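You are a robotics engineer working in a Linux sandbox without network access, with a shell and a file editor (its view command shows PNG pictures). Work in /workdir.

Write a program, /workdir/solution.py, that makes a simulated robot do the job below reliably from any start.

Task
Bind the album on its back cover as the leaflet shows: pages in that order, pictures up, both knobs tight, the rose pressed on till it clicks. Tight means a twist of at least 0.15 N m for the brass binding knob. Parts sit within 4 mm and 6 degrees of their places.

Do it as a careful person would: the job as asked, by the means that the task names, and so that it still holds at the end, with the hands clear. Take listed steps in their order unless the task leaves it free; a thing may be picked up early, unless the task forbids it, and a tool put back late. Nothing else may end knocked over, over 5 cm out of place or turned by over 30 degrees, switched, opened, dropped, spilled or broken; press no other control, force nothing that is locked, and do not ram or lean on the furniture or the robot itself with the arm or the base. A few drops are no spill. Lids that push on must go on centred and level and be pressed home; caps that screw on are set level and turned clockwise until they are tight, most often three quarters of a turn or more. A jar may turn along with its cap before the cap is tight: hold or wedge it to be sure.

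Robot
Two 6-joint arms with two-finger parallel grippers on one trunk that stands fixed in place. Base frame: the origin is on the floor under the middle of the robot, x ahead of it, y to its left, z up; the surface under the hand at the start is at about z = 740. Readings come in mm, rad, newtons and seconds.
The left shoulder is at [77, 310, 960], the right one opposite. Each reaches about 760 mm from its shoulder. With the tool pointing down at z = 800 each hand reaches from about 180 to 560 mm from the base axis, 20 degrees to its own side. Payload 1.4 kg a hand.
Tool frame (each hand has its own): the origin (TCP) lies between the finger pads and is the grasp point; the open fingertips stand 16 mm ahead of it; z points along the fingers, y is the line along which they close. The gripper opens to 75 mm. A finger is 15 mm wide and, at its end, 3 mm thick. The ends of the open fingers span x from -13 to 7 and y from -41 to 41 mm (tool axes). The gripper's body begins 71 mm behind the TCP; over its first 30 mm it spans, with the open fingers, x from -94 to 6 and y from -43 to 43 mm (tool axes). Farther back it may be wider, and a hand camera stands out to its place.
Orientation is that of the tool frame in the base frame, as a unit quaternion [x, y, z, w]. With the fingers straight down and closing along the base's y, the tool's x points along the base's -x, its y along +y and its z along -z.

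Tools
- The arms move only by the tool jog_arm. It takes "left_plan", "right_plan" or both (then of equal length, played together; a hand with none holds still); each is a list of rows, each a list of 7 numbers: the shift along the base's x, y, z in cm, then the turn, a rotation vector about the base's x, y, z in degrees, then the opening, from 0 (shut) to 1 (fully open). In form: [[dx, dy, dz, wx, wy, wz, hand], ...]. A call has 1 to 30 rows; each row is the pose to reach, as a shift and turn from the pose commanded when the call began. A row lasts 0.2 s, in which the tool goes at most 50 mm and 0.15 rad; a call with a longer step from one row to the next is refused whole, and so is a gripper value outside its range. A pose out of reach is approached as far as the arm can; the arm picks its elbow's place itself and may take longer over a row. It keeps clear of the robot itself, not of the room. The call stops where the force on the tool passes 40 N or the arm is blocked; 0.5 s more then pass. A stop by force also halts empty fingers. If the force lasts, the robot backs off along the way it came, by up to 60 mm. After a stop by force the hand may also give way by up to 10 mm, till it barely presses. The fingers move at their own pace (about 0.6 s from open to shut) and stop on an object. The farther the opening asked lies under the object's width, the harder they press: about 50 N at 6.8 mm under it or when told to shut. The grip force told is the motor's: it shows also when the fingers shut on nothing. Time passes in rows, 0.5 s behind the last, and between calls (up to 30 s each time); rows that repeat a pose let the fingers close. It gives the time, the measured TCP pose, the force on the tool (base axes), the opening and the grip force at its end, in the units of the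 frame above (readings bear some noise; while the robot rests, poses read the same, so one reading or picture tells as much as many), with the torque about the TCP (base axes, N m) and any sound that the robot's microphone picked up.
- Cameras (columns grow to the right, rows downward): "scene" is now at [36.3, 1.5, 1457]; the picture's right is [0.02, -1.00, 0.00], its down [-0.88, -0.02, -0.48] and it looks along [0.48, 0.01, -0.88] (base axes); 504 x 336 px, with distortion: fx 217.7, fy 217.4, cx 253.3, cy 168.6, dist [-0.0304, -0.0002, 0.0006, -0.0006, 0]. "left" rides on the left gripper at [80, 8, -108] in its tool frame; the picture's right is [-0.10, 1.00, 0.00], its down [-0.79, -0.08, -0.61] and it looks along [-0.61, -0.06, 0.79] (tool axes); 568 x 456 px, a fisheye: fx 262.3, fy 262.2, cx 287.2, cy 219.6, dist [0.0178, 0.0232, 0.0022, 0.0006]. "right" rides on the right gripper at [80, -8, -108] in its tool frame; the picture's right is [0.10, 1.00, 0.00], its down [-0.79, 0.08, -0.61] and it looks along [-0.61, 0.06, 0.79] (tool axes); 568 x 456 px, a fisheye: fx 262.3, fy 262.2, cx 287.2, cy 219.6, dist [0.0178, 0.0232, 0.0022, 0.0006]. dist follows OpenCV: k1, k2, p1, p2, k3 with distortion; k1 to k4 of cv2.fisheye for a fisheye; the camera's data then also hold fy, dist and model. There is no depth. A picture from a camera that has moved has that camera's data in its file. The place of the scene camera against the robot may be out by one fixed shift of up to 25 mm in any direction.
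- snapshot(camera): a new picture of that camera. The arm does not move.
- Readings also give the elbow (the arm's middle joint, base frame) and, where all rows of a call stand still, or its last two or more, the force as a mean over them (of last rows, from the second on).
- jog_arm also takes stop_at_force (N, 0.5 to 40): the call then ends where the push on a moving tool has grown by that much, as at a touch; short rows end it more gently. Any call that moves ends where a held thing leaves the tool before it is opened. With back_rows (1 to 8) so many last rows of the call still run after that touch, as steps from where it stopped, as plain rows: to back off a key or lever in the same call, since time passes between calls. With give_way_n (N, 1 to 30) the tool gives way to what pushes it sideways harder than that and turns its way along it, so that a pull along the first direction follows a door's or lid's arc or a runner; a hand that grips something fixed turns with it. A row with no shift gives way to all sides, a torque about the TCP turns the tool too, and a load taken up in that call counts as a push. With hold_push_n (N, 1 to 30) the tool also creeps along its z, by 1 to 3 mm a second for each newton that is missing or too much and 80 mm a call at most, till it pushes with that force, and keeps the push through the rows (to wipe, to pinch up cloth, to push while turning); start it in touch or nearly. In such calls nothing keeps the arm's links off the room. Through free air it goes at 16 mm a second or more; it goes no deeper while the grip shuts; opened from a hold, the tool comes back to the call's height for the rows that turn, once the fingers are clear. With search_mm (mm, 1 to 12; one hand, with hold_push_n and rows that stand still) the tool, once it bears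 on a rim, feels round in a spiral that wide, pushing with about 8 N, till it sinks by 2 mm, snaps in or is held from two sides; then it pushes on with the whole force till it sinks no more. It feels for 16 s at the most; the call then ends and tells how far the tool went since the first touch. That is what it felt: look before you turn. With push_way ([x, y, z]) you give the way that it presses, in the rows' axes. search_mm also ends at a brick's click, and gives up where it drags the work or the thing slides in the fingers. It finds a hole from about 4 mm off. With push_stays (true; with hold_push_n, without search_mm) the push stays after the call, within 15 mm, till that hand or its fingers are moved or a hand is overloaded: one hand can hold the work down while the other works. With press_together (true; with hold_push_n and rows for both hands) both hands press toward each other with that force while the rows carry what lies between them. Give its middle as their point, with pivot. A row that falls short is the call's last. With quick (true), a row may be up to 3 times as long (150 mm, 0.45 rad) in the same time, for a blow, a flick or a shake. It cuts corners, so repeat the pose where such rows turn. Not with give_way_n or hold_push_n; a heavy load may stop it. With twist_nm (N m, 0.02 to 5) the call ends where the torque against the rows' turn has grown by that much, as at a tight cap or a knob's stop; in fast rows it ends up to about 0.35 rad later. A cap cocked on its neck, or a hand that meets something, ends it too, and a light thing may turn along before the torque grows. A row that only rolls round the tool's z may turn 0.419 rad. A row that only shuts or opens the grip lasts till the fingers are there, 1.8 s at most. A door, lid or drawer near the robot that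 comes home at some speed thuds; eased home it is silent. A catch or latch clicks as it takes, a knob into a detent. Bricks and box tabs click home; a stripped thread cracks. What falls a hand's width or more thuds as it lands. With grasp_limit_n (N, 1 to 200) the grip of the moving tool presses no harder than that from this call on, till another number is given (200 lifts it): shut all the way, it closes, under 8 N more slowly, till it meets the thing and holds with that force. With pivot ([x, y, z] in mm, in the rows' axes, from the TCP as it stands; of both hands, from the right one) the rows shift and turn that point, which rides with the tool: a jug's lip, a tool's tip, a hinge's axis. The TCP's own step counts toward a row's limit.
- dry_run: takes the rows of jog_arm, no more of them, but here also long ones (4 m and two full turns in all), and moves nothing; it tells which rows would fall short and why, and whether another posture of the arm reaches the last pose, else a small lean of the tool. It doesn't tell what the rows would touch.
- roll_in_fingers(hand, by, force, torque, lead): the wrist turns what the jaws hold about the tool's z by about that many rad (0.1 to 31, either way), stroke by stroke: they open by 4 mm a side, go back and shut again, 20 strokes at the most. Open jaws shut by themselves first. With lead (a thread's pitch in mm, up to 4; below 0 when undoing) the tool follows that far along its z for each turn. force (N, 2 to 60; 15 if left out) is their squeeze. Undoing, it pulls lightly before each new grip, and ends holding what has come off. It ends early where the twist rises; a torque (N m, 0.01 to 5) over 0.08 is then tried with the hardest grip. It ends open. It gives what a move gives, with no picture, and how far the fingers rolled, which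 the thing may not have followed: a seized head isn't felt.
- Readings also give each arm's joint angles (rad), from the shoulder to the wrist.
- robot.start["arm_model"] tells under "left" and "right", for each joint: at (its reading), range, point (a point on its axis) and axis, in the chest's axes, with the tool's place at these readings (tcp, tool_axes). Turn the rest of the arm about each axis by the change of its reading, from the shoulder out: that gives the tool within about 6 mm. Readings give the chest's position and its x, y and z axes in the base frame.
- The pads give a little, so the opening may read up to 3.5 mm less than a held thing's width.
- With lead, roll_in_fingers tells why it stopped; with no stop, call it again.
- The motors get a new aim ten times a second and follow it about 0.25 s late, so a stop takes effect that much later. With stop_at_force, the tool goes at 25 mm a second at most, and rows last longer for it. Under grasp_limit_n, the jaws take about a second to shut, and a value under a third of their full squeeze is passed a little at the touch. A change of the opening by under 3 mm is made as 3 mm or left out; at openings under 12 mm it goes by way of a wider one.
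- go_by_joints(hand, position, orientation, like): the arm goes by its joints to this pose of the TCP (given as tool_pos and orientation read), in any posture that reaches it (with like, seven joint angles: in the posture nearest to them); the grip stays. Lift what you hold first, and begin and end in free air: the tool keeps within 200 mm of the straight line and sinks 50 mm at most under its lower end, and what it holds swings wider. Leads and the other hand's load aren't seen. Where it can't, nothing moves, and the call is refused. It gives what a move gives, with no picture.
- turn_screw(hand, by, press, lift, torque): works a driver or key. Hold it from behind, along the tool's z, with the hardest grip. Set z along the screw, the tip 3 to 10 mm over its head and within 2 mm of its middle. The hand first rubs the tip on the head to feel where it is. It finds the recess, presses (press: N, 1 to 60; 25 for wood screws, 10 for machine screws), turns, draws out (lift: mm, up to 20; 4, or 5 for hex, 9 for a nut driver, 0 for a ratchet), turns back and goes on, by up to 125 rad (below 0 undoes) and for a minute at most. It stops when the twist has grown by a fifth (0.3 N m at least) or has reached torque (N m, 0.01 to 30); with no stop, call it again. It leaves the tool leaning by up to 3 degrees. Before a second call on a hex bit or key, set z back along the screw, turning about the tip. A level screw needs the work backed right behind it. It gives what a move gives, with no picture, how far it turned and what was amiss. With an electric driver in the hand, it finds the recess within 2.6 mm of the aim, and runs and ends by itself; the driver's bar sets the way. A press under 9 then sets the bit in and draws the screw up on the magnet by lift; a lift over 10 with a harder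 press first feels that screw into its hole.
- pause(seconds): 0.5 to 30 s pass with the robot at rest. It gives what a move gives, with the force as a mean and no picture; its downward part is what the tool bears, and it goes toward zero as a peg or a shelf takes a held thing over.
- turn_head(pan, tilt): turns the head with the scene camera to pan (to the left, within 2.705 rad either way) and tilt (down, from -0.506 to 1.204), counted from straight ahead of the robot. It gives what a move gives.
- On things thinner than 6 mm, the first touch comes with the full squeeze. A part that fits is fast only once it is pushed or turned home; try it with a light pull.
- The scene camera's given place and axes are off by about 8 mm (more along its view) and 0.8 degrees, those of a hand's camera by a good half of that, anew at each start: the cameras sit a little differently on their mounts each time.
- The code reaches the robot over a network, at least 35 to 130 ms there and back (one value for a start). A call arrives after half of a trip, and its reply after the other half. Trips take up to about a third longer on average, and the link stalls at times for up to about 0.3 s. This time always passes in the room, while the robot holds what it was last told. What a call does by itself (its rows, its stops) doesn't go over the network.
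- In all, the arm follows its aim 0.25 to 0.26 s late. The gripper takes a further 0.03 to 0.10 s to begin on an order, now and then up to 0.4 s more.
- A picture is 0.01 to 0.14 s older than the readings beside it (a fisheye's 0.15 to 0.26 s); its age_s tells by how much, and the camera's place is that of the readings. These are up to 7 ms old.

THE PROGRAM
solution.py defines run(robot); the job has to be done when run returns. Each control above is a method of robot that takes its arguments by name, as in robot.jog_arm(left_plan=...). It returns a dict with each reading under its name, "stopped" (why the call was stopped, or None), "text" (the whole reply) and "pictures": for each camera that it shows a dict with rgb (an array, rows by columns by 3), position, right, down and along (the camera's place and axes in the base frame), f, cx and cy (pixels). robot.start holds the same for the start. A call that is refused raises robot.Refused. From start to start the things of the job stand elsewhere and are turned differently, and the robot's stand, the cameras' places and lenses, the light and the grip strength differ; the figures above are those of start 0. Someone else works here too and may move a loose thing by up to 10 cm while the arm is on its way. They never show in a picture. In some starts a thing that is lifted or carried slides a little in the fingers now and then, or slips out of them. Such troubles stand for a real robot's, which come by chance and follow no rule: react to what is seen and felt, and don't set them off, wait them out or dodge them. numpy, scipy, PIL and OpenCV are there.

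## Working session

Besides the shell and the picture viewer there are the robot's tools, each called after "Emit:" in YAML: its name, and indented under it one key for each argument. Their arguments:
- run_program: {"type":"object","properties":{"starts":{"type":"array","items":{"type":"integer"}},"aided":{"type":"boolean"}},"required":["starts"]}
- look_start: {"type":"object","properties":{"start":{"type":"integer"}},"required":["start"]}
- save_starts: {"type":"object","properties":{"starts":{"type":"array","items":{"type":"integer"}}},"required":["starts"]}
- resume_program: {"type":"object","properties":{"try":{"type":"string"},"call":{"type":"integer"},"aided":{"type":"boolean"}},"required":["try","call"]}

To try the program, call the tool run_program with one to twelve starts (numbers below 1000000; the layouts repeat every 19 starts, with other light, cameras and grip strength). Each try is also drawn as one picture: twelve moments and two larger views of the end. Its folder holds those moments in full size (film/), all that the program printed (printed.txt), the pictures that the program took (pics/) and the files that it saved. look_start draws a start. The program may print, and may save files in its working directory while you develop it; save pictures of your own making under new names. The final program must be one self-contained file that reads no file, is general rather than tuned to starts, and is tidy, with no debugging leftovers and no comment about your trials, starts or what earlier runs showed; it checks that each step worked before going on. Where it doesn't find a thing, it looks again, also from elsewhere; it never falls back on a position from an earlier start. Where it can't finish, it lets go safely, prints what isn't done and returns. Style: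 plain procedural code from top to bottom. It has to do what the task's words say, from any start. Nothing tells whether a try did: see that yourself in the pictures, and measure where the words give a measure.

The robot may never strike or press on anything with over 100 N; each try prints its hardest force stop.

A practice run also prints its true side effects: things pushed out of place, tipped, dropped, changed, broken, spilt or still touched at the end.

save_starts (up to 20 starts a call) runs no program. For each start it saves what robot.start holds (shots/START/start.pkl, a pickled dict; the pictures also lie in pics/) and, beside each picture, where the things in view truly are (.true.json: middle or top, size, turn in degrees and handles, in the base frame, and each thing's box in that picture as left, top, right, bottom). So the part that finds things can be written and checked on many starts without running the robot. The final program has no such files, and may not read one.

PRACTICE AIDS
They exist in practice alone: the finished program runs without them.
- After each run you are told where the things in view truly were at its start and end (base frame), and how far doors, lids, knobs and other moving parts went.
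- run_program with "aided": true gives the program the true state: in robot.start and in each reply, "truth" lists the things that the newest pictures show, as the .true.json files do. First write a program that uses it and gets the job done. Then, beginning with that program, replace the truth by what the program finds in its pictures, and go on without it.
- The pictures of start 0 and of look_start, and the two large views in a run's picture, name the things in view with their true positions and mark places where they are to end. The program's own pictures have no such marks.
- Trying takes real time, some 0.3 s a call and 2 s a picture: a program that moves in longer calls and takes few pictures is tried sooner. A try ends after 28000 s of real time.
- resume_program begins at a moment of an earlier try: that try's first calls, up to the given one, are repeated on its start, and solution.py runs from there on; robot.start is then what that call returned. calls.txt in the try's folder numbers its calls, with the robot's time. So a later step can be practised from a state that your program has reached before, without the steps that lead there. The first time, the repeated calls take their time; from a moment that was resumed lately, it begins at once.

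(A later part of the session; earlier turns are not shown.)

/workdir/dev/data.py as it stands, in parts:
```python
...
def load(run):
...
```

```bash
cd /workdir; cat src/g_act.py; cat dev/ed.py
```

```text
# ---------------------------------------------------------------- taking and setting down

def give_up_on(thing):
    """A listed part isn't there: it has been moved, or it was something else."""
    remove(world["loose"], thing)
    world["lost"] = thing["kind"], middle_of(thing)
    world["mirages"].append(middle_of(thing))
    raise Setback(f"the {thing['kind']} isn't where it was")


def rose_has_slid(pic, T):
    """Whether the held rose has left the pose T, by a shift or by a turn between the pads."""
    middle, axis = middle_of(dict(kind="rose", pose=T)), T[:3, 2]
    axes = [Rotation.from_rotvec(turn * pic["tool"][:3, 1]).apply(axis) for turn in (0, -0.7, 0.7)]
    fits = [measure_rose([pic], dict(kind="rose", pose=axis_pose(middle, axis, "rose")), 6) for axis in axes]
    trace("held rose", gap(fits[0][0], T)[:3], [round(float(f[1]), 2) for f in fits], level=2)
    return length(gap(fits[0][0], T)[:3]) > 4.5 or max(share for _, share in fits) > fits[0][1] + 0.12


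def look_at_load(robot, arm, strict=True):
    """Look, and measure how the held part sits in the fingers. A round part that has slid has to be gripped anew."""
    pic, thing = look(robot, arm), arm["load"]
    kind = thing["kind"]
    T = expected = pic["tool"] @ thing["in_hand"]
    if kind == "rose":
        require(not (strict and rose_has_slid(pic, T)), "the rose slid in the fingers")
    else:
        doubt = [3, 3, 1, 3, 3, 3] if is_page(kind) else [2, 2, 0.1, 0.5, 0.5, 0.01]
        T, share = fit_near([pic], T, kind, doubt)
        slid = length(apply(T, holes_of(kind)) - apply(expected, holes_of(kind))).max()
        trace("load", kind, gap(inverse(pic["tool"]) @ T, thing["in_hand"]) * D6, share, slid, pic["located"], level=2 if slid > 1.5 or share < 0.5 else 3)
        require(not strict or share > 0.35 and (is_page(kind) or slid < 2), f"the {kind} slid in the fingers")
        if is_page(kind) and share > 0.35 and slid > 2:
            thing["in_hand"] = inverse(pic["tool"]) @ T
    thing.update(pose=T, seen_in_hand=inverse(pic["tool"]) @ T)
    return pic


def go_over(robot, thing, plan, target):
    """Bring the open hand over a part and measure the part. Returns the plan for it as it really lies."""
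    kind = thing["kind"]
    for _ in range(3):
        arm, key = plan["arm"], plan["key"]
        thing["failed"] = thing.get("failed", []) + [key]
        tool = grip_frame(thing) @ plan["grip"]
        require(travel(robot, arm, nudge(tool, 40 * UP), open_width(kind, plan["grip"])), f"the way to the {kind} is blocked")
        if not measure_loose([look(robot, arm)], thing, 4):
            give_up_on(thing)
        thing["failed"].pop()
        plan = plan_move(thing, target, key)
        require(plan, f"no hand can take the {kind}")
        if plan["key"] == key:
            return plan
    raise Setback(f"no steady grip found for the {kind}")


def take(robot, thing, plan):
    """Sink the open fingers round a part, shut them and lift it."""
    kind, arm = thing["kind"], plan["arm"]
    thing["failed"].append(plan["key"])
    come_down(robot, arm, reach_for(arm, nudge(grip_frame(thing) @ plan["grip"], 6 * UP - LAG)), [0, 0, 16])
    pic = look(robot, arm)
    require(measure_loose([pic], thing, 2, 0.55 if kind == "rose" else 0.45) or kind == "rose", f"the {kind} has moved")
    tool = grip_frame(thing) @ plan["grip"]
    miss = gap(nudge(tool, 6 * UP), pic["tool"])
    trace("grip miss", miss * D6, arm["force"], level=2)
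    require(length(miss[:3]) < 20, f"the hand doesn't get down to the {kind}")
    slide(robot, arm, miss - np.r_[6 * UP, 0, 0, 0])
    set_fingers(robot, arm, 0)
    pic = look(robot, arm)
    trace("shut", gap(pic["tool"], tool) * D6, arm["force"], arm["width"], level=2)
    require(abs(arm["width"] - grip_width(kind, plan["grip"]) + 1.5) < 4, f"the fingers missed the {kind}")
    T = thing["pose"]
    if not is_page(kind):
        T = nudge(T, -pic["tool"][:3, 1] * [1, 1, 0] * apply(inverse(pic["tool"]), middle_of(thing))[1])
    if kind != "rose":
        T = fit_pose([pic], T, kind, [2, 2, 0.02, 0.02, 0.02, 3 if is_page(kind) else 0.02], (5, 3, 2, 2))[0]
    thing.update(in_hand=inverse(pic["tool"]) @ T, lean=inverse(grip_frame(thing)) @ thing["pose"], width=arm["width"],
                 plan=plan, failed=[], on_post=False)
    arm["load"], world["clicked"] = thing, False
    remove(world["loose"], thing)
    slide(robot, arm, 20 * UP)
    look_at_load(robot, arm)


def let_go(robot, arm):
    thing, arm["load"] = arm["load"], None
    set_fingers(robot, arm, open_width(thing["kind"], thing["plan"]["grip"]))
    slide(robot, arm, 45 * UP)


def put_down(robot, arm, spot):
    """Set the held part on the bare board. One that leans in the fingers rights itself there."""
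    thing = arm["load"]
    rise = PARTS[thing["kind"]].get("radius", 0) * np.sin(np.radians(tilt_of(thing["lean"])))
    touching = nudge(spot @ thing["lean"], rise * UP)
    travel(robot, arm, nudge(touching @ inverse(thing["in_hand"]), 25 * UP))
    look_at_load(robot, arm, False)
    require(length(thing["pose"][:2, 3] - spot[:2, 3]) < 25, "the way to the free spot is blocked")
    come_down(robot, arm, reach_for(arm, nudge(touching @ inverse(thing["in_hand"]), -LAG)), [0, 0, 16])
    let_go(robot, arm)
    thing["pose"] = spot if is_page(thing["kind"]) else pose(spot[:3, 3])
    world["loose"].append(thing)


# ---------------------------------------------------------------- threading parts on

def line_up(robot, arm, goal):
    """Bring the held part down to the pose goal, till its holes are in their places."""
    thing = arm["load"]
    holes = holes_of(thing["kind"])
    require(travel(robot, arm, nudge(goal @ inverse(thing["in_hand"]), 18 * UP)), "the way to the album is blocked")
    look_at_load(robot, arm)
    command = reach_for(arm, nudge(goal @ inverse(thing["seen_in_hand"]), -LAG))
    for count in range(8):
        come_down(robot, arm, command, apply(thing["in_hand"], holes.mean(0)))
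        pic = look_at_load(robot, arm)
        miss = apply(goal, holes) - apply(thing["pose"], holes)
        trace("miss", miss.ravel(), tilt_of(thing["pose"]), arm["force"], level=2)
        lined_up = length(miss[:, :2]).max() < 0.8 + 0.1 * count and miss[:, 2].max() < 2.5 and tilt_of(thing["pose"]) < 1.5
        if lined_up or miss[:, 2].min() > 3 + PARTS[thing["kind"]]["ledges"][0][2]:
            break
        command = nudge(command, gap(goal @ inverse(thing["seen_in_hand"]), pic["tool"]) / (1.2 + count / 2))


def sink_to(robot, arm, commands):
    """Play these commands and look. Returns how many of its ledges the held part is past."""
    send(robot, arm, fill_rows(arm["command"], commands))
    look_at_load(robot, arm)
    kind = arm["load"]["kind"]
    height = apply(arm["load"]["pose"], holes_of(kind))[:, 2].max() - BOARD_Z
    return sum(height < top - sink for top, _, sink in PARTS[kind]["ledges"])


def has_taken(robot, arm):
    """Whether a held knob has taken on a thread: then the front cover comes along when it is lifted a little."""
    knob, rest = arm["load"], arm["command"]
    if knob["kind"] != "knob" or length(apply(inverse(world["album"]), middle_of(knob))[:2] - HOLES).min() > 6:
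        return False
    heights = []
    for command in (rest, nudge(arm["read"], 10 * UP)):
        send(robot, arm, fill_rows(arm["command"], [command] * 3))
        pic = look_at_load(robot, arm, False)
        cover, _ = fit_near([pic], placed_cover()["pose"], "front cover", [3, 3, 5, 2, 2, 2])
        heights.append([apply(inverse(cover), middle_of(knob))[2], middle_of(knob)[2]])
    send(robot, arm, fill_rows(arm["command"], [rest] * 2))
    from_cover, from_board = np.subtract(heights[1], heights[0])
    trace("taken?", from_cover, from_board)
    return from_cover < from_board / 2


def ease_on(robot, arm, goal):
    """Ease the held part past its ledges. Where it catches, lift it and try where the posts now seem to be."""
    thing = arm["load"]
    kind = thing["kind"]
    holes, ledges = holes_of(kind), PARTS[kind]["ledges"]
    line_up(robot, arm, nudge(goal, UP * (BOARD_Z + ledges[0][0] + 3 - goal[2, 3])))
    middle = apply(goal, holes).mean(0)
    offsets = plane_points([-5, -5], [5.1, 5.1], 0, 0.2)[..., :2]
    belief = np.exp(-0.5 * (length(offsets) / (1.5 if kind == "rose" else 0.7)) ** 2)
    command = nudge(arm["command"], UP * (BOARD_Z - apply(thing["pose"], holes)[:, 2].mean()))
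    stage, caught, gain, last = 0, False, 0.7, np.zeros(3)
    for _ in range(25):
        top, _, sink = ledges[stage]
        rows = [nudge(command, UP * (top + rise)) for rise in (8.5, 8.5, 2, -3 - sink, -6 - sink)]
        passed = sink_to(robot, arm, rows[:4] if caught else rows[3:4])
        miss = (apply(thing["pose"], holes).mean(0) - middle)[:2]
        turn = np.radians(wrap(yaw_of(goal) - yaw_of(thing["pose"]))) * UP * is_page(kind)
        trace("peck", stage, apply(thing["pose"], holes)[:, 2].max() - BOARD_Z, miss, np.degrees(turn[2]), tilt_of(thing["pose"]), arm["force"], level=2)
        if passed <= stage and arm["force"][2] < 2:
            passed = sink_to(robot, arm, rows[4:])
            trace("deeper", apply(thing["pose"], holes)[:, 2].max() - BOARD_Z, (apply(thing["pose"], holes).mean(0) - middle)[:2], arm["force"], level=2)
        if passed == len(ledges) or has_taken(robot, arm):
            return
        stage, caught = passed, passed <= stage
        for k, (_, play, _) in enumerate(ledges[:passed + caught]):
            belief = belief * (0.5 + 0.45 * np.tanh((length(offsets - miss) - play) / 0.4) * (1 if k == passed else -1))
        if caught:
            aim = offsets[np.unravel_index(blur(belief, 2).argmax(), belief.shape)]
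            shift = np.r_[aim - miss, 0] + np.cross(turn, command[:3, 3] - middle)
            gain = max(0.35, 0.65 * gain) if shift @ last < 0 else min(0.7, 1.3 * gain)
            command, last = nudge(command, gain * np.r_[shift, turn]), shift
    raise Setback(f"the {kind} doesn't go on")


def set_on_album(robot, arm, goal):
    """Thread the held part on, let go and see that it is there. A knob gets its first turn, the rose its press."""
    thing = arm["load"]
    kind = thing["kind"]
    ease_on(robot, arm, goal)
    if kind == "knob":
        goal = nudge(goal, THREAD_START * UP)
        commands = [pressing(arm, T, 3) for T in turned(arm, goal[:3, 3], np.linspace(0, FIRST_TURN, 13))]
        send(robot, arm, fill_rows(arm["command"], commands + turned(arm, goal[:3, 3], [FIRST_TURN])))
        thing.update(turn=0.0, near_seat=False, idle=[])
    else:
        slide(robot, arm, UP * (goal[2, 3] + 0.8 - thing["pose"][2, 3]))
    if kind == "rose":
        press_home(robot, arm)
    let_go(robot, arm)
    pic = look(robot, arm)
    if kind != "rose" and not is_at([pic], kind, goal):
        world["lost"] = kind, goal[:3, 3]
        raise Setback(f"the {kind} isn't in its place")
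    thing.update(pose=goal, fast=kind != "knob")
    world["placed"].append(thing)
    measure_album([pic])


# ---------------------------------------------------------------- fastening

def turned(arm, axis, angles):
    """The present command, turned clockwise by these angles about the upright line through the true point axis."""
    pivot = axis + arm["read"][:3, 3] - true_tool(arm)[:3, 3]
    return [pose(pivot, -angle) @ pose(-pivot) @ arm["command"] for angle in angles]


def twist_at(arm, axis):
    """The torque against a clockwise turn about the upright line through axis."""
    return arm["moment"][2] + np.cross(true_tool(arm)[:3, 3] - axis, arm["force"])[2] / 1000


def grip_in_place(robot, arm, knob, grip, depth):
    """Centre the open fingers on a knob that sits on its post, no more than depth too low, and shut them.

    Returns how far off they were at first.
    """
    misses = []
    for count in range(6):
        pic = look(robot, arm)
        T, share = fit_pose([pic], knob["pose"], "knob", FLAT_DOUBT, (4, 3, 2, 2))
        knob["pose"] = T if share > 0.6 else knob["pose"]
        miss = gap(knob["pose"] @ grip, pic["tool"])
        misses.append(miss[:3])
        trace("regrip", miss * D6, arm["force"], level=2)
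        slack = 0.15 * count
        if abs(miss[:3] @ pic["tool"][:3, 1]) < 1.5 + 2 * slack and length(miss[:2]) < 2.5 + 2 * slack and -1.3 - slack < miss[2] < depth + slack:
            break
        slide(robot, arm, 0.7 * miss)
    set_fingers(robot, arm, 0)
    return misses[0]


def holds(arm, kind):
    return abs(arm["width"] - 2 * PARTS[kind]["radius"] + 1) < 2


def open_in_place(robot, arm, opening):
    """Take all strain off the arm, then open the fingers."""
    send(robot, arm, fill_rows(arm["command"], [arm["read"]]))
    set_fingers(robot, arm, opening)


def orbit(arm, knob, grip, first, last, step):
    """Commands that carry the hand round the knob's axis, from one turn to another."""
    turns = np.linspace(first, last, int(abs(last - first) / step) + 2)
    commands = [command_for(arm, knob["pose"] @ pose([0, 0, 0], turn) @ grip) for turn in turns]
    return [T for T in commands if T is not None]


def stroke(robot, arm, knob, grip, first, last):
    """Turn the gripped knob clockwise: briskly while it runs free, in small steps once the twist rises. Returns the turn reached."""
    axis, middle, turn = knob["pose"][:3, 3], (first + last) / 2, first
    feeling = 4 * knob["near_seat"]
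    while turn > last + 4 and holds(arm, "knob") and length(arm["force"][:2]) < 7:
        far = knob["turn"] + first - turn < 360 * (THREAD_START - 1.3)
        idle = np.clip(np.median(knob["idle"] or [0.08]), 0, 0.15)
        if feeling:
            whole = send(robot, arm, turned(arm, axis, [2.5] * 2))
            twist = twist_at(arm, axis) - idle
            feeling = 4 if twist > 0.07 else feeling - 1
            knob["fast"] = twist > TIGHT and not far and length(arm["force"][:2]) < 7
            trace("feel", first - turn, twist, arm["force"], arm["width"], level=2)
            ended = twist > TIGHT or not whole
        else:
            aim = last if far or turn - last < 45 else turn - 36
            commands = [pressing(arm, T, 2) for T in orbit(arm, knob, grip, turn, aim, 8 if far else 5)]
            whole = send(robot, arm, fill_rows(arm["command"], commands), twist_nm=0.22)
            feeling = 4 * (not whole or twist_at(arm, axis) > idle + 0.12)
            knob["idle"] += [twist_at(arm, axis)] * (not feeling)
            trace("brisk", first - aim, twist_at(arm, axis), arm["force"], level=2)
            ended = not commands or aim == last and not feeling
        turn = middle + wrap(yaw_of(true_tool(arm) @ inverse(grip)) - yaw_of(knob["pose"]) - middle)
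        if ended:
            break
    knob["near_seat"] = feeling > 0
    return turn


def screw_home(robot, knob):
    """Turn a knob clockwise, stroke by stroke, till it is tight."""
    arm, grip, first, last = plan_strokes(knob)
    grip = nudge(grip, 0.5 * UP)
    opening, start = open_width("knob", grip), pose([0, 0, 0], first) @ grip
    trace("strokes", arm["hand"], first, last, np.degrees(np.arcsin(-grip[2, 0])))
    require(travel(robot, arm, nudge(knob["pose"] @ start, 30 * UP), opening), "the way to the knob is blocked")
    if not is_at([look(robot, arm)], "knob", knob["pose"]):
        if knob["turn"] < 180:
            remove(world["placed"], knob)
            world["lost"] = "knob", middle_of(knob)
        raise Setback("the knob isn't to be seen on its post")
    send(robot, arm, fill_rows(arm["command"], [reach_for(arm, nudge(knob["pose"] @ start, -LAG))], 10))
    trim, vain = np.zeros(3), 0
    for count in range(60):
        height = max(THREAD_START - knob["turn"] / 360, 0)
        trim += grip_in_place(robot, arm, knob, start, 1.3 + min(height, 1.5)) * 0.6 * (count > 0)
        turn = stroke(robot, arm, knob, grip, first, last)
        knob["pose"] = nudge(knob["pose"], -UP * min(height, (first - turn) / 360))
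        knob["turn"] += first - turn
        trace("stroke", knob["turn"], twist_at(arm, knob["pose"][:3, 3]), arm["force"], arm["width"], trim, level=2)
        open_in_place(robot, arm, opening)
        vain = vain + 1 if first - turn < 20 else 0
        if knob["fast"] or vain == 3 or knob["turn"] > 360 * (THREAD_START + 3):
            break
        back = orbit(arm, knob, grip, turn, first, 7.5)
        send(robot, arm, fill_rows(arm["command"], [nudge(T, trim * k / len(back)) for k, T in enumerate(back, 1)]))
    slide(robot, arm, 45 * UP)
    require(knob["fast"], "the knob doesn't get tight")


def press_home(robot, arm):
    """Press the held rose straight down, harder and harder, till one step after its click."""
    rest = arm["command"]
    for force in range(5, 40, 5):
        clicked = world["clicked"]
        whole = send(robot, arm, fill_rows(arm["command"], [pressing(arm, rest, force)] * 3, 10))
        trace("press", force, arm["force"], world["clicked"], level=2)
        if clicked or not whole:
            break
    send(robot, arm, fill_rows(arm["command"], [rest] * 2, 10))
    require(world["clicked"], "the rose doesn't click")


A,B,C,D,E,F,G,Z=['/workdir/src/%s.py'%n for n in 'a_head b_arm c_cam d_setup e_parts f_plan g_act z_main'.split()]
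def sub(path, old, new):
    s=open(path).read(); assert s.count(old)==1,(path,old[:70],s.count(old)); open(path,'w').write(s.replace(old,new))
def between(path, first, last, new):
    s=open(path).read(); a=s.index(first); b=s.index(last,a) if last else len(s); open(path,'w').write(s[:a]+new+s[b:])
```

```bash
cd /workdir; ls runs | tail -20; ls runs/033* | head; cat dev/tr.sh; cat dev/pic.py; cat dev/calls.py
```

```text
032_start51
032_start52
032_start54
032_start55
032_start56
032_start59
032_start61
032_start62
033_start100
033_start101
033_start102
033_start103
033_start104
033_start105
033_start106
033_start107
033_start108
033_start109
033_start110
033_start111
runs/033_start100:
calls.txt
film
film.png
log.pkl
pics
printed.txt
solution.py
trace.txt

#!/bin/bash
# dev/tr.sh RUN a b [grep -E pattern]: trace lines of calls a..b
awk -v a=$2 -v b=$3 '{n=substr($1,2)+0; if(n>=a&&n<=b) print}' /workdir/runs/$1/trace.txt | grep -v " cell \| look " | grep -E "${4:-.}" | cut -c1-150
"""python3 dev/pic.py RUN cols scale [crop=l,t,r,b] call…  -> /tmp/s.png (pictures by log index)"""
import sys,pickle,numpy as np,cv2
from PIL import Image
st,log=pickle.load(open(f'/workdir/runs/{sys.argv[1]}/log.pkl','rb'))
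cols,scale=int(sys.argv[2]),float(sys.argv[3]); a=sys.argv[4:]; crop=None
if a[0].startswith('crop='): crop=[int(x) for x in a.pop(0)[5:].split(',')]
ims=[]
for c in a:
    n,k,r=log[int(c)-1]
    im=r['pictures'][k['camera']]['rgb']
    if crop: im=im[crop[1]:crop[3],crop[0]:crop[2]]
    im=cv2.resize(np.ascontiguousarray(im),None,fx=scale,fy=scale,interpolation=cv2.INTER_CUBIC)
    cv2.putText(im,c,(4,16),0,0.5,(255,255,0),1); ims.append(im)
while len(ims)%cols: ims.append(0*ims[0])
Image.fromarray(np.vstack([np.hstack(ims[i:i+cols]) for i in range(0,len(ims),cols)])).save('/tmp/s.png')
"""python3 dev/calls.py RUN a b [names…]: readings and truth per call"""
import sys,pickle,numpy as np
np.set_printoptions(precision=1,suppress=True,linewidth=220)
st,log=pickle.load(open(f'/workdir/runs/{sys.argv[1]}/log.pkl','rb'))
names=sys.argv[4:]
for i in range(int(sys.argv[2])-1,min(int(sys.argv[3]),len(log))):
    n,k,r=log[i]
    if isinstance(r,str): print(i+1,r[:100]); continue
    if n=='jog_arm':
        h='left' if 'left_plan' in k else 'right'; rows=k[h+'_plan']
        print(i+1,h[0],len(rows),'rows to',np.array(rows[-1][:6])*[10,10,10,1,1,1],'op %.0f'%(rows[-1][6]*75),'| at',np.array(r[h+'_tool_pos']),'w',r[h+'_gripper_width'],r[h+'_gripper_force'],'F',np.array(r[h+'_force']),'Mz',r[h+'_moment'][2],(r['stopped'] or '')[:60],r.get('heard',''),'OOR'*('out of reach' in r['text']))
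    elif names:
        print(i+1,'  ',[(t['name'].split()[0],[round(x) for x in t['centre']],round(t['yaw']),t['tilt']) for t in r.get('truth',[]) if any(w in t['name'] for w in names)])
```

```bash
cd /workdir; cp -r src /tmp/src_bak_ctx9; cp -r src dev/src_run033; cat runs/033_start106/printed.txt | tail -40; dev/tr.sh 033_start106 670 760 | head -70
```

```text
Step 3: the ring isn't where it was.
[261 390s] STOPPED stopped in row 9 (left hand): the held thing left the tool; the commanded pose is now the 
Step 8: the ring slipped out of the fingers.
[693 1125s] STOPPED stopped in row 10 (right hand): the held thing left the tool; the commanded pose is now th
Step 13: the rose slipped out of the fingers.
Step 13: the rose isn't where it was.
[760 1319s] STOPPED stopped in row 3 (left hand): the held thing left the tool; the commanded pose is now the 
Step 13: the rose slipped out of the fingers.
Step 13: the rose isn't where it was.
Step 13: the rose isn't where it was.
Step 13: the rose doesn't go on.
Step 13: the rose doesn't go on.
Step 13: the rose doesn't go on.
Step 13: the rose doesn't go on.
Step 13: the rose doesn't go on.
Step 13: the rose doesn't go on.
Step 13: the rose doesn't go on.
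Step 13: the rose doesn't go on.
[1555 2498s] STOPPED stopped in row 7 (left hand): the held thing left the tool; the commanded pose is now the 
Step 13: the rose slipped out of the fingers.
Not done: rose.
[672 1075s] first fit 42.27 1.08
[675 1084s] first fit 36.95 0.99
[675 1084s] album [-0.57  0.75] -0.36 0.76
[675 1084s] cover [-0.79  0.56 -0.94 -0.13 -0.03 -1.57] 0.8
[677 1088s] first fit 36.27 1.07
[681 1102s] first fit 60.93 0.96
[683 1107s] first fit 79.84 0.93
[683 1107s] measured rose [ 412.85 -191.7   748.  ] 0.0 0.0 1.28
[683 1107s] STEP rose right [35.  0.] 3.96 False [ 412.85 -191.7   748.  ]
[685 1113s] first fit 57.24 0.87
[685 1113s] measured rose [ 413.6 -191.2  748. ] 0.0 0.0 1.15
[687 1116s] first fit 43.36 0.5
[687 1116s] measured rose [ 414.64 -191.32  748.  ] 0.0 0.0 0.84
[687 1116s] grip miss [ 0.19  0.19  2.56 -0.26  0.03  0.2 ] [0.1 0.1 0.1]
[690 1119s] first fit 65.32 0.71
[690 1119s] shut [ 0.16 -0.28  0.11 -0.11 -0.39 -0.27] [-0.22 -0.24  0.47] 34.2
[692 1121s] first fit 64.56 0.71
[692 1121s] held rose [0.13 0.41 0.  ] [0.68, 0.46, 0.7]
[693 1125s] STOPPED stopped in row 10 (right hand): the held thing left the tool; the commanded pose is now th
[693 1125s] TEXT heard: thud
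[693 1125s] SETBACK the rose slipped out of the fingers
[696 1136s] first fit 38.82 0.99
[699 1145s] first fit 39.55 1.04
[702 1154s] first fit 36.87 1.0
[702 1154s] album [-2.79  2.93] -0.52 0.61
[702 1154s] cover [ 0.05 -0.    0.01 -0.04 -0.04  0.01] 0.81
[704 1157s] first fit 52.45 1.04
[708 1172s] first fit 78.9 0.99
[711 1180s] first fit 74.38 1.0
[711 1180s] page red page 0
[711 1180s] page teal page 0
[711 1180s] page yellow page 0
[711 1180s] page front cover 0
[711 1180s] ring [] rest 0.15
[711 1180s] knob [] rest 0.07
[711 1180s] rose [0.58] rest 0.49
[715 1194s] first fit 38.68 0.98
[720 1211s] first fit 73.31 1.02
[723 1220s] first fit 60.69 1.03
[723 1220s] measured rose [507.03 125.42 792.93] 7.24 45.0 0.0
[723 1220s] SETBACK the rose isn't where it was
[726 1234s] first fit 37.87 0.95
[729 1243s] first fit 37.5 1.01
[732 1252s] first fit 37.77 0.98
[732 1252s] album [-2.86  0.92] -0.37 0.63
[732 1252s] cover [-0.04 -0.07  0.03 -0.04  0.01  0.  ] 0.8
[734 1255s] first fit 39.8 0.99
[737 1264s] first fit 47.12 1.03
[739 1266s] first fit 45.33 1.03
[739 1266s] measured rose [503.29 130.09 806.93] 0.0 45.0 0.0
[739 1266s] page red page 0
[739 1266s] page teal page 0
[739 1266s] page yellow page 0
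[739 1266s] page front cover 0
[739 1266s] ring [] rest 0.12
[739 1266s] knob [] rest 0.64
[739 1266s] rose [0.86] rest 0.43
[742 1275s] first fit 52.94 1.04
[746 1290s] first fit 79.4 0.99
[748 1294s] first fit 79.5 0.99
[748 1294s] measured rose [464.14 -46.02 748.  ] 0.0 0.0 0.99
[748 1294s] STEP rose left [20.  0.] 1.02 False [464.14 -46.02 748.  ]
[752 1309s] first fit 45.51 0.99
[752 1309s] measured rose [460.39 -42.02 748.  ] 0.0 0.0 0.98
[754 1312s] first fit 51.57 0.91
[754 1312s] measured rose [458.39 -40.77 748.  ] 0.0 0.0 0.91
[754 1312s] grip miss [-1.05  4.03  0.71 -0.04  0.68 -0.07] [-0.3  0.3  0.8]
[757 1315s] first fit 57.03 0.88
[757 1315s] shut [ 0.46  0.18 -1.59 -0.21  0.22 -0.24] [ 0.23 -0.37  1.12] 33.7
[759 1317s] first fit 50.66 0.93
```

```bash
cd /workdir; python3 dev/calls.py 033_start104 180 192; python3 dev/calls.py 033_start104 296 306;  python3 dev/calls.py 033_start105 112 125; dev/tr.sh 033_start105 100 130
```

```text
181 l 7 rows to [-1.2  1.3 -1.9 -0.3  0.5 -0.3] op 0 | at [481.6 115.8 815.5] w 16.8 50.7 F [-1.6  0.3  0.9] Mz 0.0   
183 l 1 rows to [ 0.   0.  -7.3  0.   0.   0. ] op 0 | at [480.8 116.6 808.2] w 16.8 51.0 F [ 0.4 -1.3  0.1] Mz 0.02   
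185 l 1 rows to [ 0.  0. -7.  0.  0.  0.] op 0 | at [481.1 116.3 801.7] w 16.8 51.2 F [0.  1.5 0.5] Mz -0.01   
187 l 2 rows to [  0.    0.  -18.3   0.    0.    0. ] op 0 | at [481.3 116.9 783. ] w 16.8 51.0 F [-1.5  0.9  1. ] Mz 0.02   
188 l 2 rows to [0. 0. 0. 0. 0. 0.] op 32 | at [479.4 114.4 786.6] w 31.6 0.1 F [-0.7 -0.4  0.7] Mz 0.03 stopped in row 2 (left hand): the force on the tool passed i  
189 l 4 rows to [ 0.  0. 45.  0.  0.  0.] op 32 | at [477.7 114.2 824.3] w 31.6 0.1 F [ 2.2 -0.4 -0.7] Mz -0.03   
191 l 23 rows to [-38.5 287.8 -27.1  -2.1  -4.9 -75.4] op 32 | at [440.7 405.9 805.8] w 31.6 0.1 F [-0.5 -0.5 -0.3] Mz -0.04   
296 l 7 rows to [-0.5  0.4 -0.5  0.   0.4 -0. ] op 0 | at [416.1 113.9 815.3] w 16.4 51.0 F [0.5 1.  0. ] Mz 0.03   
298 l 1 rows to [ 0.   0.  -7.6  0.   0.   0. ] op 0 | at [416.1 114.8 806.9] w 16.4 50.7 F [ 0.9 -0.1  0.1] Mz 0.0   
300 l 1 rows to [ 0.  0. -7.  0.  0.  0.] op 0 | at [416.  114.7 799.6] w 16.4 50.8 F [-0.5 -0.1  0.4] Mz 0.0   
302 l 1 rows to [ 0.   0.  -6.1  0.   0.   0. ] op 0 | at [416.3 114.7 793.5] w 16.4 50.8 F [ 1.  -0.3  0.4] Mz -0.01   
303 l 2 rows to [0. 0. 0. 0. 0. 0.] op 32 | at [416.8 113.5 794.9] w 32.4 0.1 F [ 0.6  0.4 -0.2] Mz 0.02 stopped in row 2 (left hand): the force on the tool passed i  
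304 l 4 rows to [ 0.  0. 45.  0.  0.  0.] op 32 | at [413.3 114.8 833.9] w 32.4 0.1 F [-0.2 -0.1 -1.2] Mz -0.01   
306 l 16 rows to [-149.7  320.6  117.3   -7.5   16.1    4.7] op 75 | at [268.3 436.3 953.1] w 74.9 0.1 F [ 0.7  0.5 -0.1] Mz 0.01   
112 l 2 rows to [  0.    0.  -29.1   0.    0.    0. ] op 0 | at [415.3 163.5 770.1] w 16.7 54.3 F [-0.2  0.5  1.7] Mz 0.01   
113 l 2 rows to [0. 0. 0. 0. 0. 0.] op 32 | at [412.1 163.6 770.4] w 31.9 0.1 F [-1.7 -0.1  1.6] Mz 0.02   
114 l 4 rows to [ 0.  0. 45.  0.  0.  0.] op 32 | at [412.3 164.  808.7] w 31.9 0.0 F [-0.5 -0.3  0. ] Mz -0.01   
116 l 20 rows to [-72.  132.9  -5.3  -1.7   0.6 -73.8] op 72 | at [343.1 296.  809.7] w 71.8 0.1 F [0.1 0.5 0.4] Mz 0.01   
118 l 7 rows to [  2.5   1.3 -38.6  -0.6   0.4  -0.1] op 72 | at [345.9 297.7 771.2] w 71.8 0.0 F [-0.3 -0.8  0.2] Mz 0.0   
120 l 1 rows to [-2.3 -0.5 -4.6  0.2  0.3 -0.2] op 72 | at [344.  296.6 767. ] w 71.8 0.1 F [ 1.6 -0.6  1.7] Mz -0.04   
121 l 2 rows to [0. 0. 0. 0. 0. 0.] op 0 | at [344.6 298.  767.6] w 49.0 54.3 F [-0.4  0.1 -0.6] Mz 0.02 stopped in row 1 (left hand): the force on the tool passed i  
123 l 2 rows to [ 0.  0. 20.  0.  0.  0.] op 0 | at [341.1 297.4 784.4] w 49.0 54.3 F [ 0.7  0.2 -1.1] Mz -0.03   
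125 l 16 rows to [ 107.2 -220.7   50.7    0.7   -0.7    0.2] op 0 | at [451.2  77.6 838.3] w 49.0 53.7 F [-0.7  0.5 -1.2] Mz 0.02   
[101 178s] first fit 39.44 1.04
[101 178s] load ring [ 0.37  0.1  -0.03 -0.   -0.04  0.  ] 0.8 0.39 True
[103 181s] first fit 40.99 1.04
[103 181s] load ring [ 0.42  0.01 -0.04  0.   -0.02  0.  ] 0.72 0.42 True
[103 181s] miss [-1.15  1.6  -0.22] 0.42 [0.5 1.3 0.6]
[105 183s] first fit 41.67 1.01
[105 183s] load ring [ 0.35 -0.13 -0.04 -0.01 -0.03  0.  ] 0.8 0.37 True
[105 183s] miss [0.05 1.17 0.35] 0.36 [ 0.4 -0.2  0.7]
[107 185s] first fit 43.07 1.02
[107 185s] load ring [ 0.23  0.03 -0.02 -0.   -0.02  0.  ] 0.71 0.24 True
[107 185s] miss [ 0.21 -0.73  0.06] 0.08 [ 0.6 -0.2 -0.1]
[109 186s] first fit 44.16 1.02
[109 186s] load ring [ 0.11  0.01 -0.01  0.02  0.06 -0.  ] 0.9 0.12 True
[109 186s] peck 0 43.07 [-0.15  0.88] 0.0 0.1 [-0.1  0.   0.2]
[111 187s] first fit 43.36 1.04
[111 187s] load ring [ 0.21 -0.2  -0.02 -0.   -0.03  0.  ] 0.93 0.29 True
[111 187s] peck 1 36.83 [0.26 0.71] 0.0 0.06 [-1.3  0.6  0.6]
[115 191s] first fit 44.29 1.05
[115 191s] is at ring [ 0.18  0.75  0.   -0.   -0.    0.  ] 0.85
[115 191s] album [ 0.62 -0.28] -0.18 0.84
[115 191s] STEP teal page left [5. 0.] 3.0 False [349. 321. 748.]
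[117 196s] first fit 46.38 1.02
[117 196s] measured teal page [350.66 321.48 746.88] -0.11 0.68 0.88
[119 198s] first fit 54.82 1.03
[119 198s] measured teal page [350.65 321.46 747.28] -0.05 0.35 0.88
[119 198s] grip miss [-2.31 -0.52  1.4   0.17  0.31 -0.22] [-0.3 -0.8  0.2]
[121 200s] STOPPED stopped in row 1 (left hand): the force on the tool passed its limit at 40 N (the readings
[122 200s] first fit 53.95 1.02
[122 200s] shut [0.69 1.28 0.73 0.07 0.03 0.  ] [ 0.08 -0.13  3.25] 49.0
[124 202s] first fit 47.2 1.01
[124 202s] load teal page [ 0.23  0.05 -0.58 -0.3   0.36 -0.09] 0.9 1.15 True
[126 206s] first fit 37.21 1.07
[126 206s] load teal page [ 0.18  0.09 -0.29 -0.25  0.47 -0.12] 0.83 0.87 True
[128 208s] first fit 38.66 1.09
[128 208s] load teal page [ 0.27  0.09 -0.56 -0.25  0.28 -0.05] 0.85 1.04 True
[128 208s] miss [ 0.74  2.16 -0.88  0.74  2.5  -0.1 ] 0.69 [-0.9  0.8 -0.2]
[130 210s] first fit 39.15 1.1
[130 210s] load teal page [ 0.23  0.12 -0.37 -0.22  0.33 -0.1 ] 0.86 0.86 True
[130 210s] miss [ 0.48  0.57 -0.43  0.48  0.52 -0.34] 0.17 [ 1.1  0.2 -0.4]
```

```bash
cd /workdir; python3 - <<'E'
import pickle
for run,calls in (('033_start104',(188,303)),('033_start105',(121,))):
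    st,log=pickle.load(open(f'runs/{run}/log.pkl','rb'))
    for c in calls:
        print(run,c,log[c-1][2]['stopped']); 
    print(log[calls[0]-1][2]['text'][:900])
    del st,log
E
grep -l "passed its limit" runs/03*/trace.txt | while read f; do echo $f $(grep -c "passed its limit" $f); done; ls runs/033_start104; cat runs/033_start104/printed.txt | tail
```

```text
033_start104 188 stopped in row 2 (left hand): the force on the tool passed its limit at 40 N (the readings are from after the stop); the commanded pose is now the measured one
033_start104 303 stopped in row 2 (left hand): the force on the tool passed its limit at 40 N (the readings are from after the stop); the commanded pose is now the measured one
t: 303.5
left_tool_pos: [479.4, 114.4, 786.6]
left_orientation: [-0.612, 0.79, 0.024, 0.002]
left_force: [-0.7, -0.4, 0.7]
left_mean force: [-1.74, 0.71, 3.57]
left_moment: [-0.03, -0.04, 0.03]
left_gripper_width: 31.6
left_gripper_force: 0.1
left_joint angles: [0.332, 0.909, 0.0, 1.283, 0.988, 1.602, 1.651]
left_elbow: [275.9, 225.9, 1121.9]
right_tool_pos: [272.0, -423.1, 958.3]
right_orientation: [0.222, 0.975, 0.014, -0.016]
right_force: [-0.3, -0.2, 0.0]
right_mean force: [0.04, -0.12, -0.04]
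right_moment: [0.02, 0.0, 0.01]
right_gripper_width: 74.9
right_gripper_force: 0.1
right_joint angles: [-0.525, 0.106, 0.0, 1.808, 1.267, 1.552, -0.079]
right_elbow: [101.0, -323.8, 1223.0]
left joints allow a turn about the tool's z of: [3.84, -0.349]
chest position: [-0.0, 0.1, 960.1]
chest axes: [[1.0, 0.0, 0.0], [0.0, 1.0, 0.0], [0.0, 0.0, 1.0]]
head pan, tilt: [0.15, 1.0]
stops so far: 1, 
033_start105 121 stopped in row 1 (left hand): the force on the tool passed its limit at 40 N (the readings are from after the stop); the commanded pose is now the measured one
t: 200.4
left_tool_pos: [344.6, 298.0, 767.6]
left_orientation: [0.043, 0.999, 0.007, 0.023]
left_force: [-0.4, 0.1, -0.6]
left_mean force: [0.08, -0.13, 3.25]
left_moment: [-0.01, 0.0, 0.02]
left_gripper_width: 49.0
left_gripper_force: 54.3
left_joint angles: [0.024, 0.489, 0.0, 2.136, 0.469, 1.585, -0.061]
left_elbow: [204.1, 296.0, 1193.1]
right_tool_pos: [268.3, -437.6, 957.4]
right_orientation: [0.22, 0.975, 0.002, 0.015]
right_force: [0.3, -0.1, -0.7]
right_mean force: [0.13, -0.4, 0.39]
right_moment: [-0.01, -0.01, 0.0]
right_gripper_width: 74.9
right_gripper_force: 0.0
right_joint angles: [-0.571, 0.059, 0.0, 1.85, 1.206, 1.557, -0.127]
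right_elbow: [89.7, -318.9, 1224.1]
left joints allow a turn about the tool's z of: [2.094, -2.269]
chest position: [-0.0, 0.1, 960.2]
chest axes: [[1.0, 0.0, 0.0], [0.0, 1.0, 0.0], [0.0, 0.0, 1.0]]
head pan, tilt: [0.15, 1.002]
stops so far: 1, t
runs/030_start19/trace.txt 1
runs/030_start24/trace.txt 1
runs/031_start42/trace.txt 1
runs/031_start43/trace.txt 2
runs/033_start104/trace.txt 2
runs/033_start105/trace.txt 1
calls.txt
film
film.png
log.pkl
pics
printed.txt
solution.py
trace.txt
Step 4: the teal page isn't where it was.
Step 9: the ring has moved.
The album is bound, both knobs are tight and the rose has clicked.
```

```bash
cd /workdir; python3 dev/pic.py 033_start106 3 1 742 746 748 752 754 757
```

```text
(no output)
```

View /tmp/s.png

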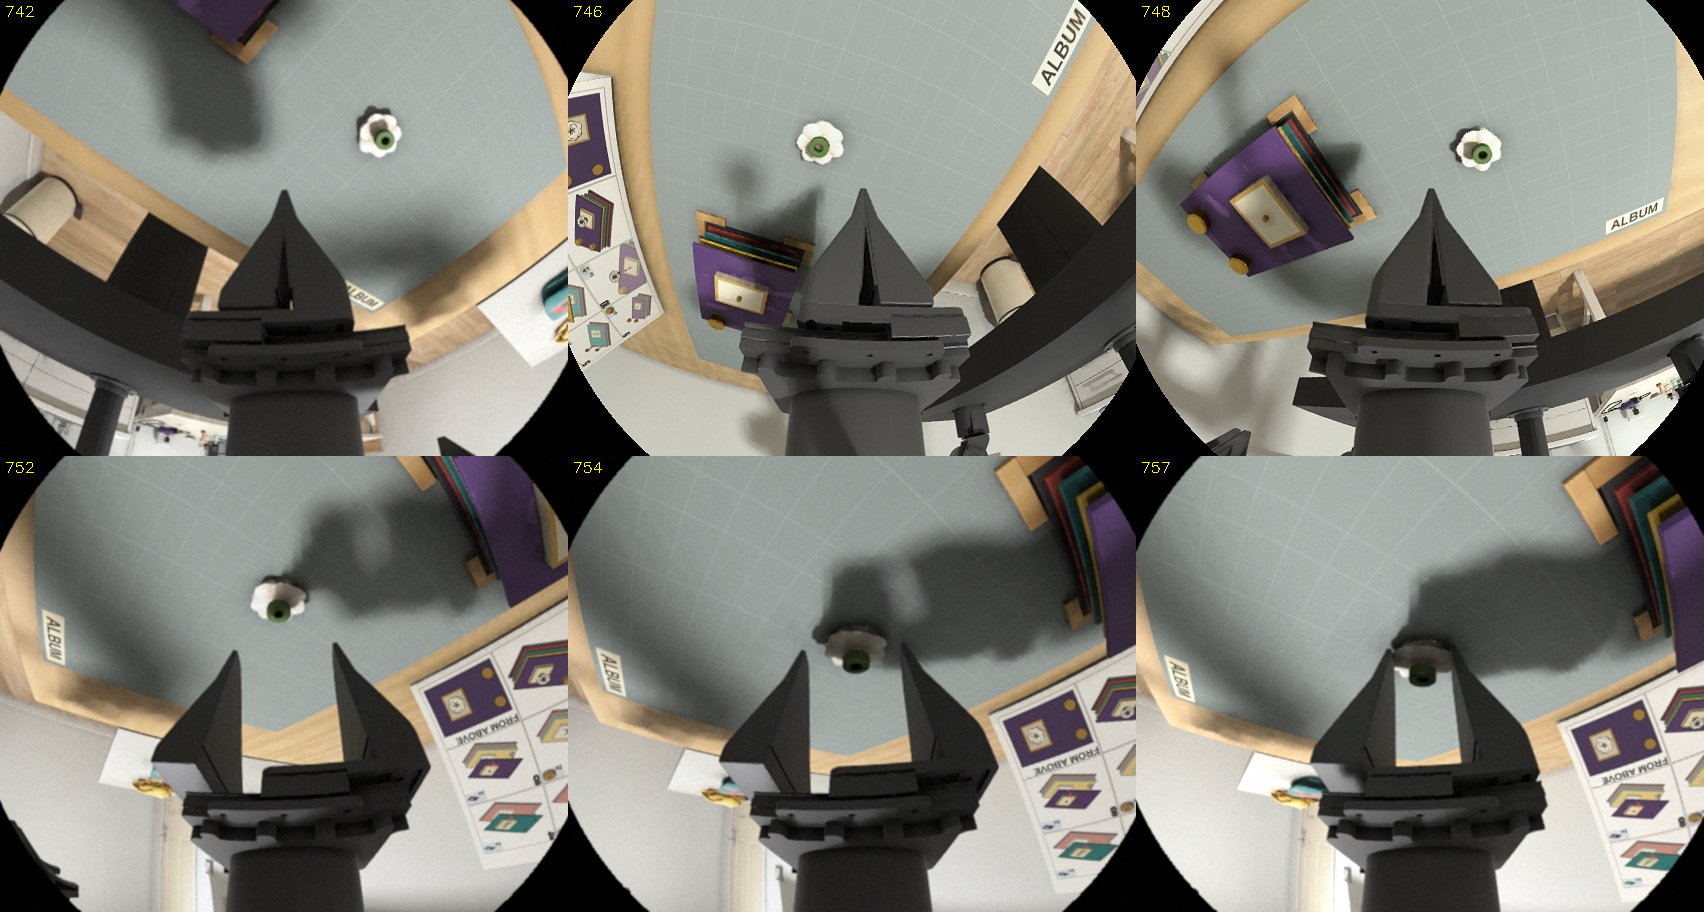

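```bash
cd /workdir; ls -d runs/02[7-9]* runs/03* | wc -l; grep -H "slipped out\|slid in" runs/02[7-9]*/printed.txt runs/03*/printed.txt | sed 's/runs.//; s/.printed.txt//' | grep -v SETBACK | cut -c1-100 | sort | uniq -c; python3 - <<'E'
import json,glob
f=sorted(glob.glob('/workdir/shots/0/pics/*.true.json')+glob.glob('/workdir/shots/0/*.true.json'))
print(f[:1])
d=json.load(open(f[0]))
for t in (d if isinstance(d,list) else d.get('things',d)):
    if any(w in str(t) for w in ('rose','knob','ring')): print(str(t)[:300])
E
```

```text
42
      1 027_start19:Step 12: the knob slipped out of the fingers.
      1 027_start19:Step 1: the red page slipped out of the fingers.
      1 030_start30:Step 9: the ring slipped out of the fingers.
      1 030_start37:Step 3: the ring slid in the fingers.
      1 031_start40:Step 9: the ring slid in the fingers.
      1 031_start41:Step 12: the knob slipped out of the fingers.
      1 031_start42:Step 8: the ring slid in the fingers.
      1 032_start46:Step 11: the knob slid in the fingers.
      1 032_start46:Step 13: the rose slid in the fingers.
      1 032_start51:Step 12: the knob slid in the fingers.
      2 032_start51:Step 12: the knob slipped out of the fingers.
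      1 032_start52:Step 10: the front cover slipped out of the fingers.
      1 032_start62:Step 13: the rose slid in the fingers.
      1 032_start62:Step 1: the red page slipped out of the fingers.
      1 033_start105:Step 11: the knob slipped out of the fingers.
      3 033_start106:Step 13: the rose slipped out of the fingers.
      1 033_start106:Step 8: the ring slipped out of the fingers.
      1 033_start107:Step 13: the rose slid in the fingers.
['/workdir/shots/0/pics/000_left.true.json']
{'name': 'wooden spacer ring', 'centre': [318.0, 345.0, 752.0], 'size': [18.0, 18.0, 8.0], 'yaw': -37.0, 'tilt': 0, 'foot_top_z': [748.0, 756.0], 'box': [215, 151, 228, 166]}
{'name': 'wooden spacer ring', 'centre': [418.0, 111.0, 752.0], 'size': [18.0, 18.0, 8.0], 'yaw': -129.0, 'tilt': 0, 'foot_top_z': [748.0, 756.0], 'box': [118, 223, 128, 232]}
{'name': 'wooden spacer ring', 'centre': [526.0, 177.0, 752.0], 'size': [18.0, 18.0, 8.0], 'yaw': 176.0, 'tilt': 0, 'foot_top_z': [748.0, 756.0]}
{'name': 'wooden spacer ring', 'centre': [309.0, 115.0, 752.0], 'size': [18.0, 18.0, 8.0], 'yaw': 72.0, 'tilt': 0, 'foot_top_z': [748.0, 756.0], 'box': [95, 171, 105, 183]}
{'name': 'wooden spacer ring', 'centre': [543.0, 111.0, 752.0], 'size': [18.0, 18.0, 8.0], 'yaw': 146.0, 'tilt': 0, 'foot_top_z': [748.0, 756.0], 'box': [144, 269, 153, 277]}
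{'name': 'wooden spacer ring', 'centre': [299.0, -16.0, 752.0], 'size': [18.0, 18.0, 8.0], 'yaw': 69.0, 'tilt': 0, 'foot_top_z': [748.0, 756.0], 'box': [49, 178, 58, 188]}
{'name': 'brass binding knob', 'centre': [366.0, 337.0, 754.0], 'size': [25.0, 25.0, 12.0], 'yaw': -141.0, 'tilt': 0, 'foot_top_z': [748.0, 760.0], 'box': [216, 179, 234, 197]}
{'name': 'brass binding knob', 'centre': [461.0, 128.0, 754.0], 'size': [25.0, 25.0, 12.0], 'yaw': 51.0, 'tilt': 0, 'foot_top_z': [748.0, 760.0], 'box': [132, 237, 145, 251]}
{'name': 'white cover rose', 'centre': [566.0, -268.0, 758.0], 'size': [35.0, 35.0, 20.0], 'yaw': 95.0, 'tilt': 0, 'foot_top_z': [748.0, 767.0], 'box': [45, 275, 57, 287]}
```

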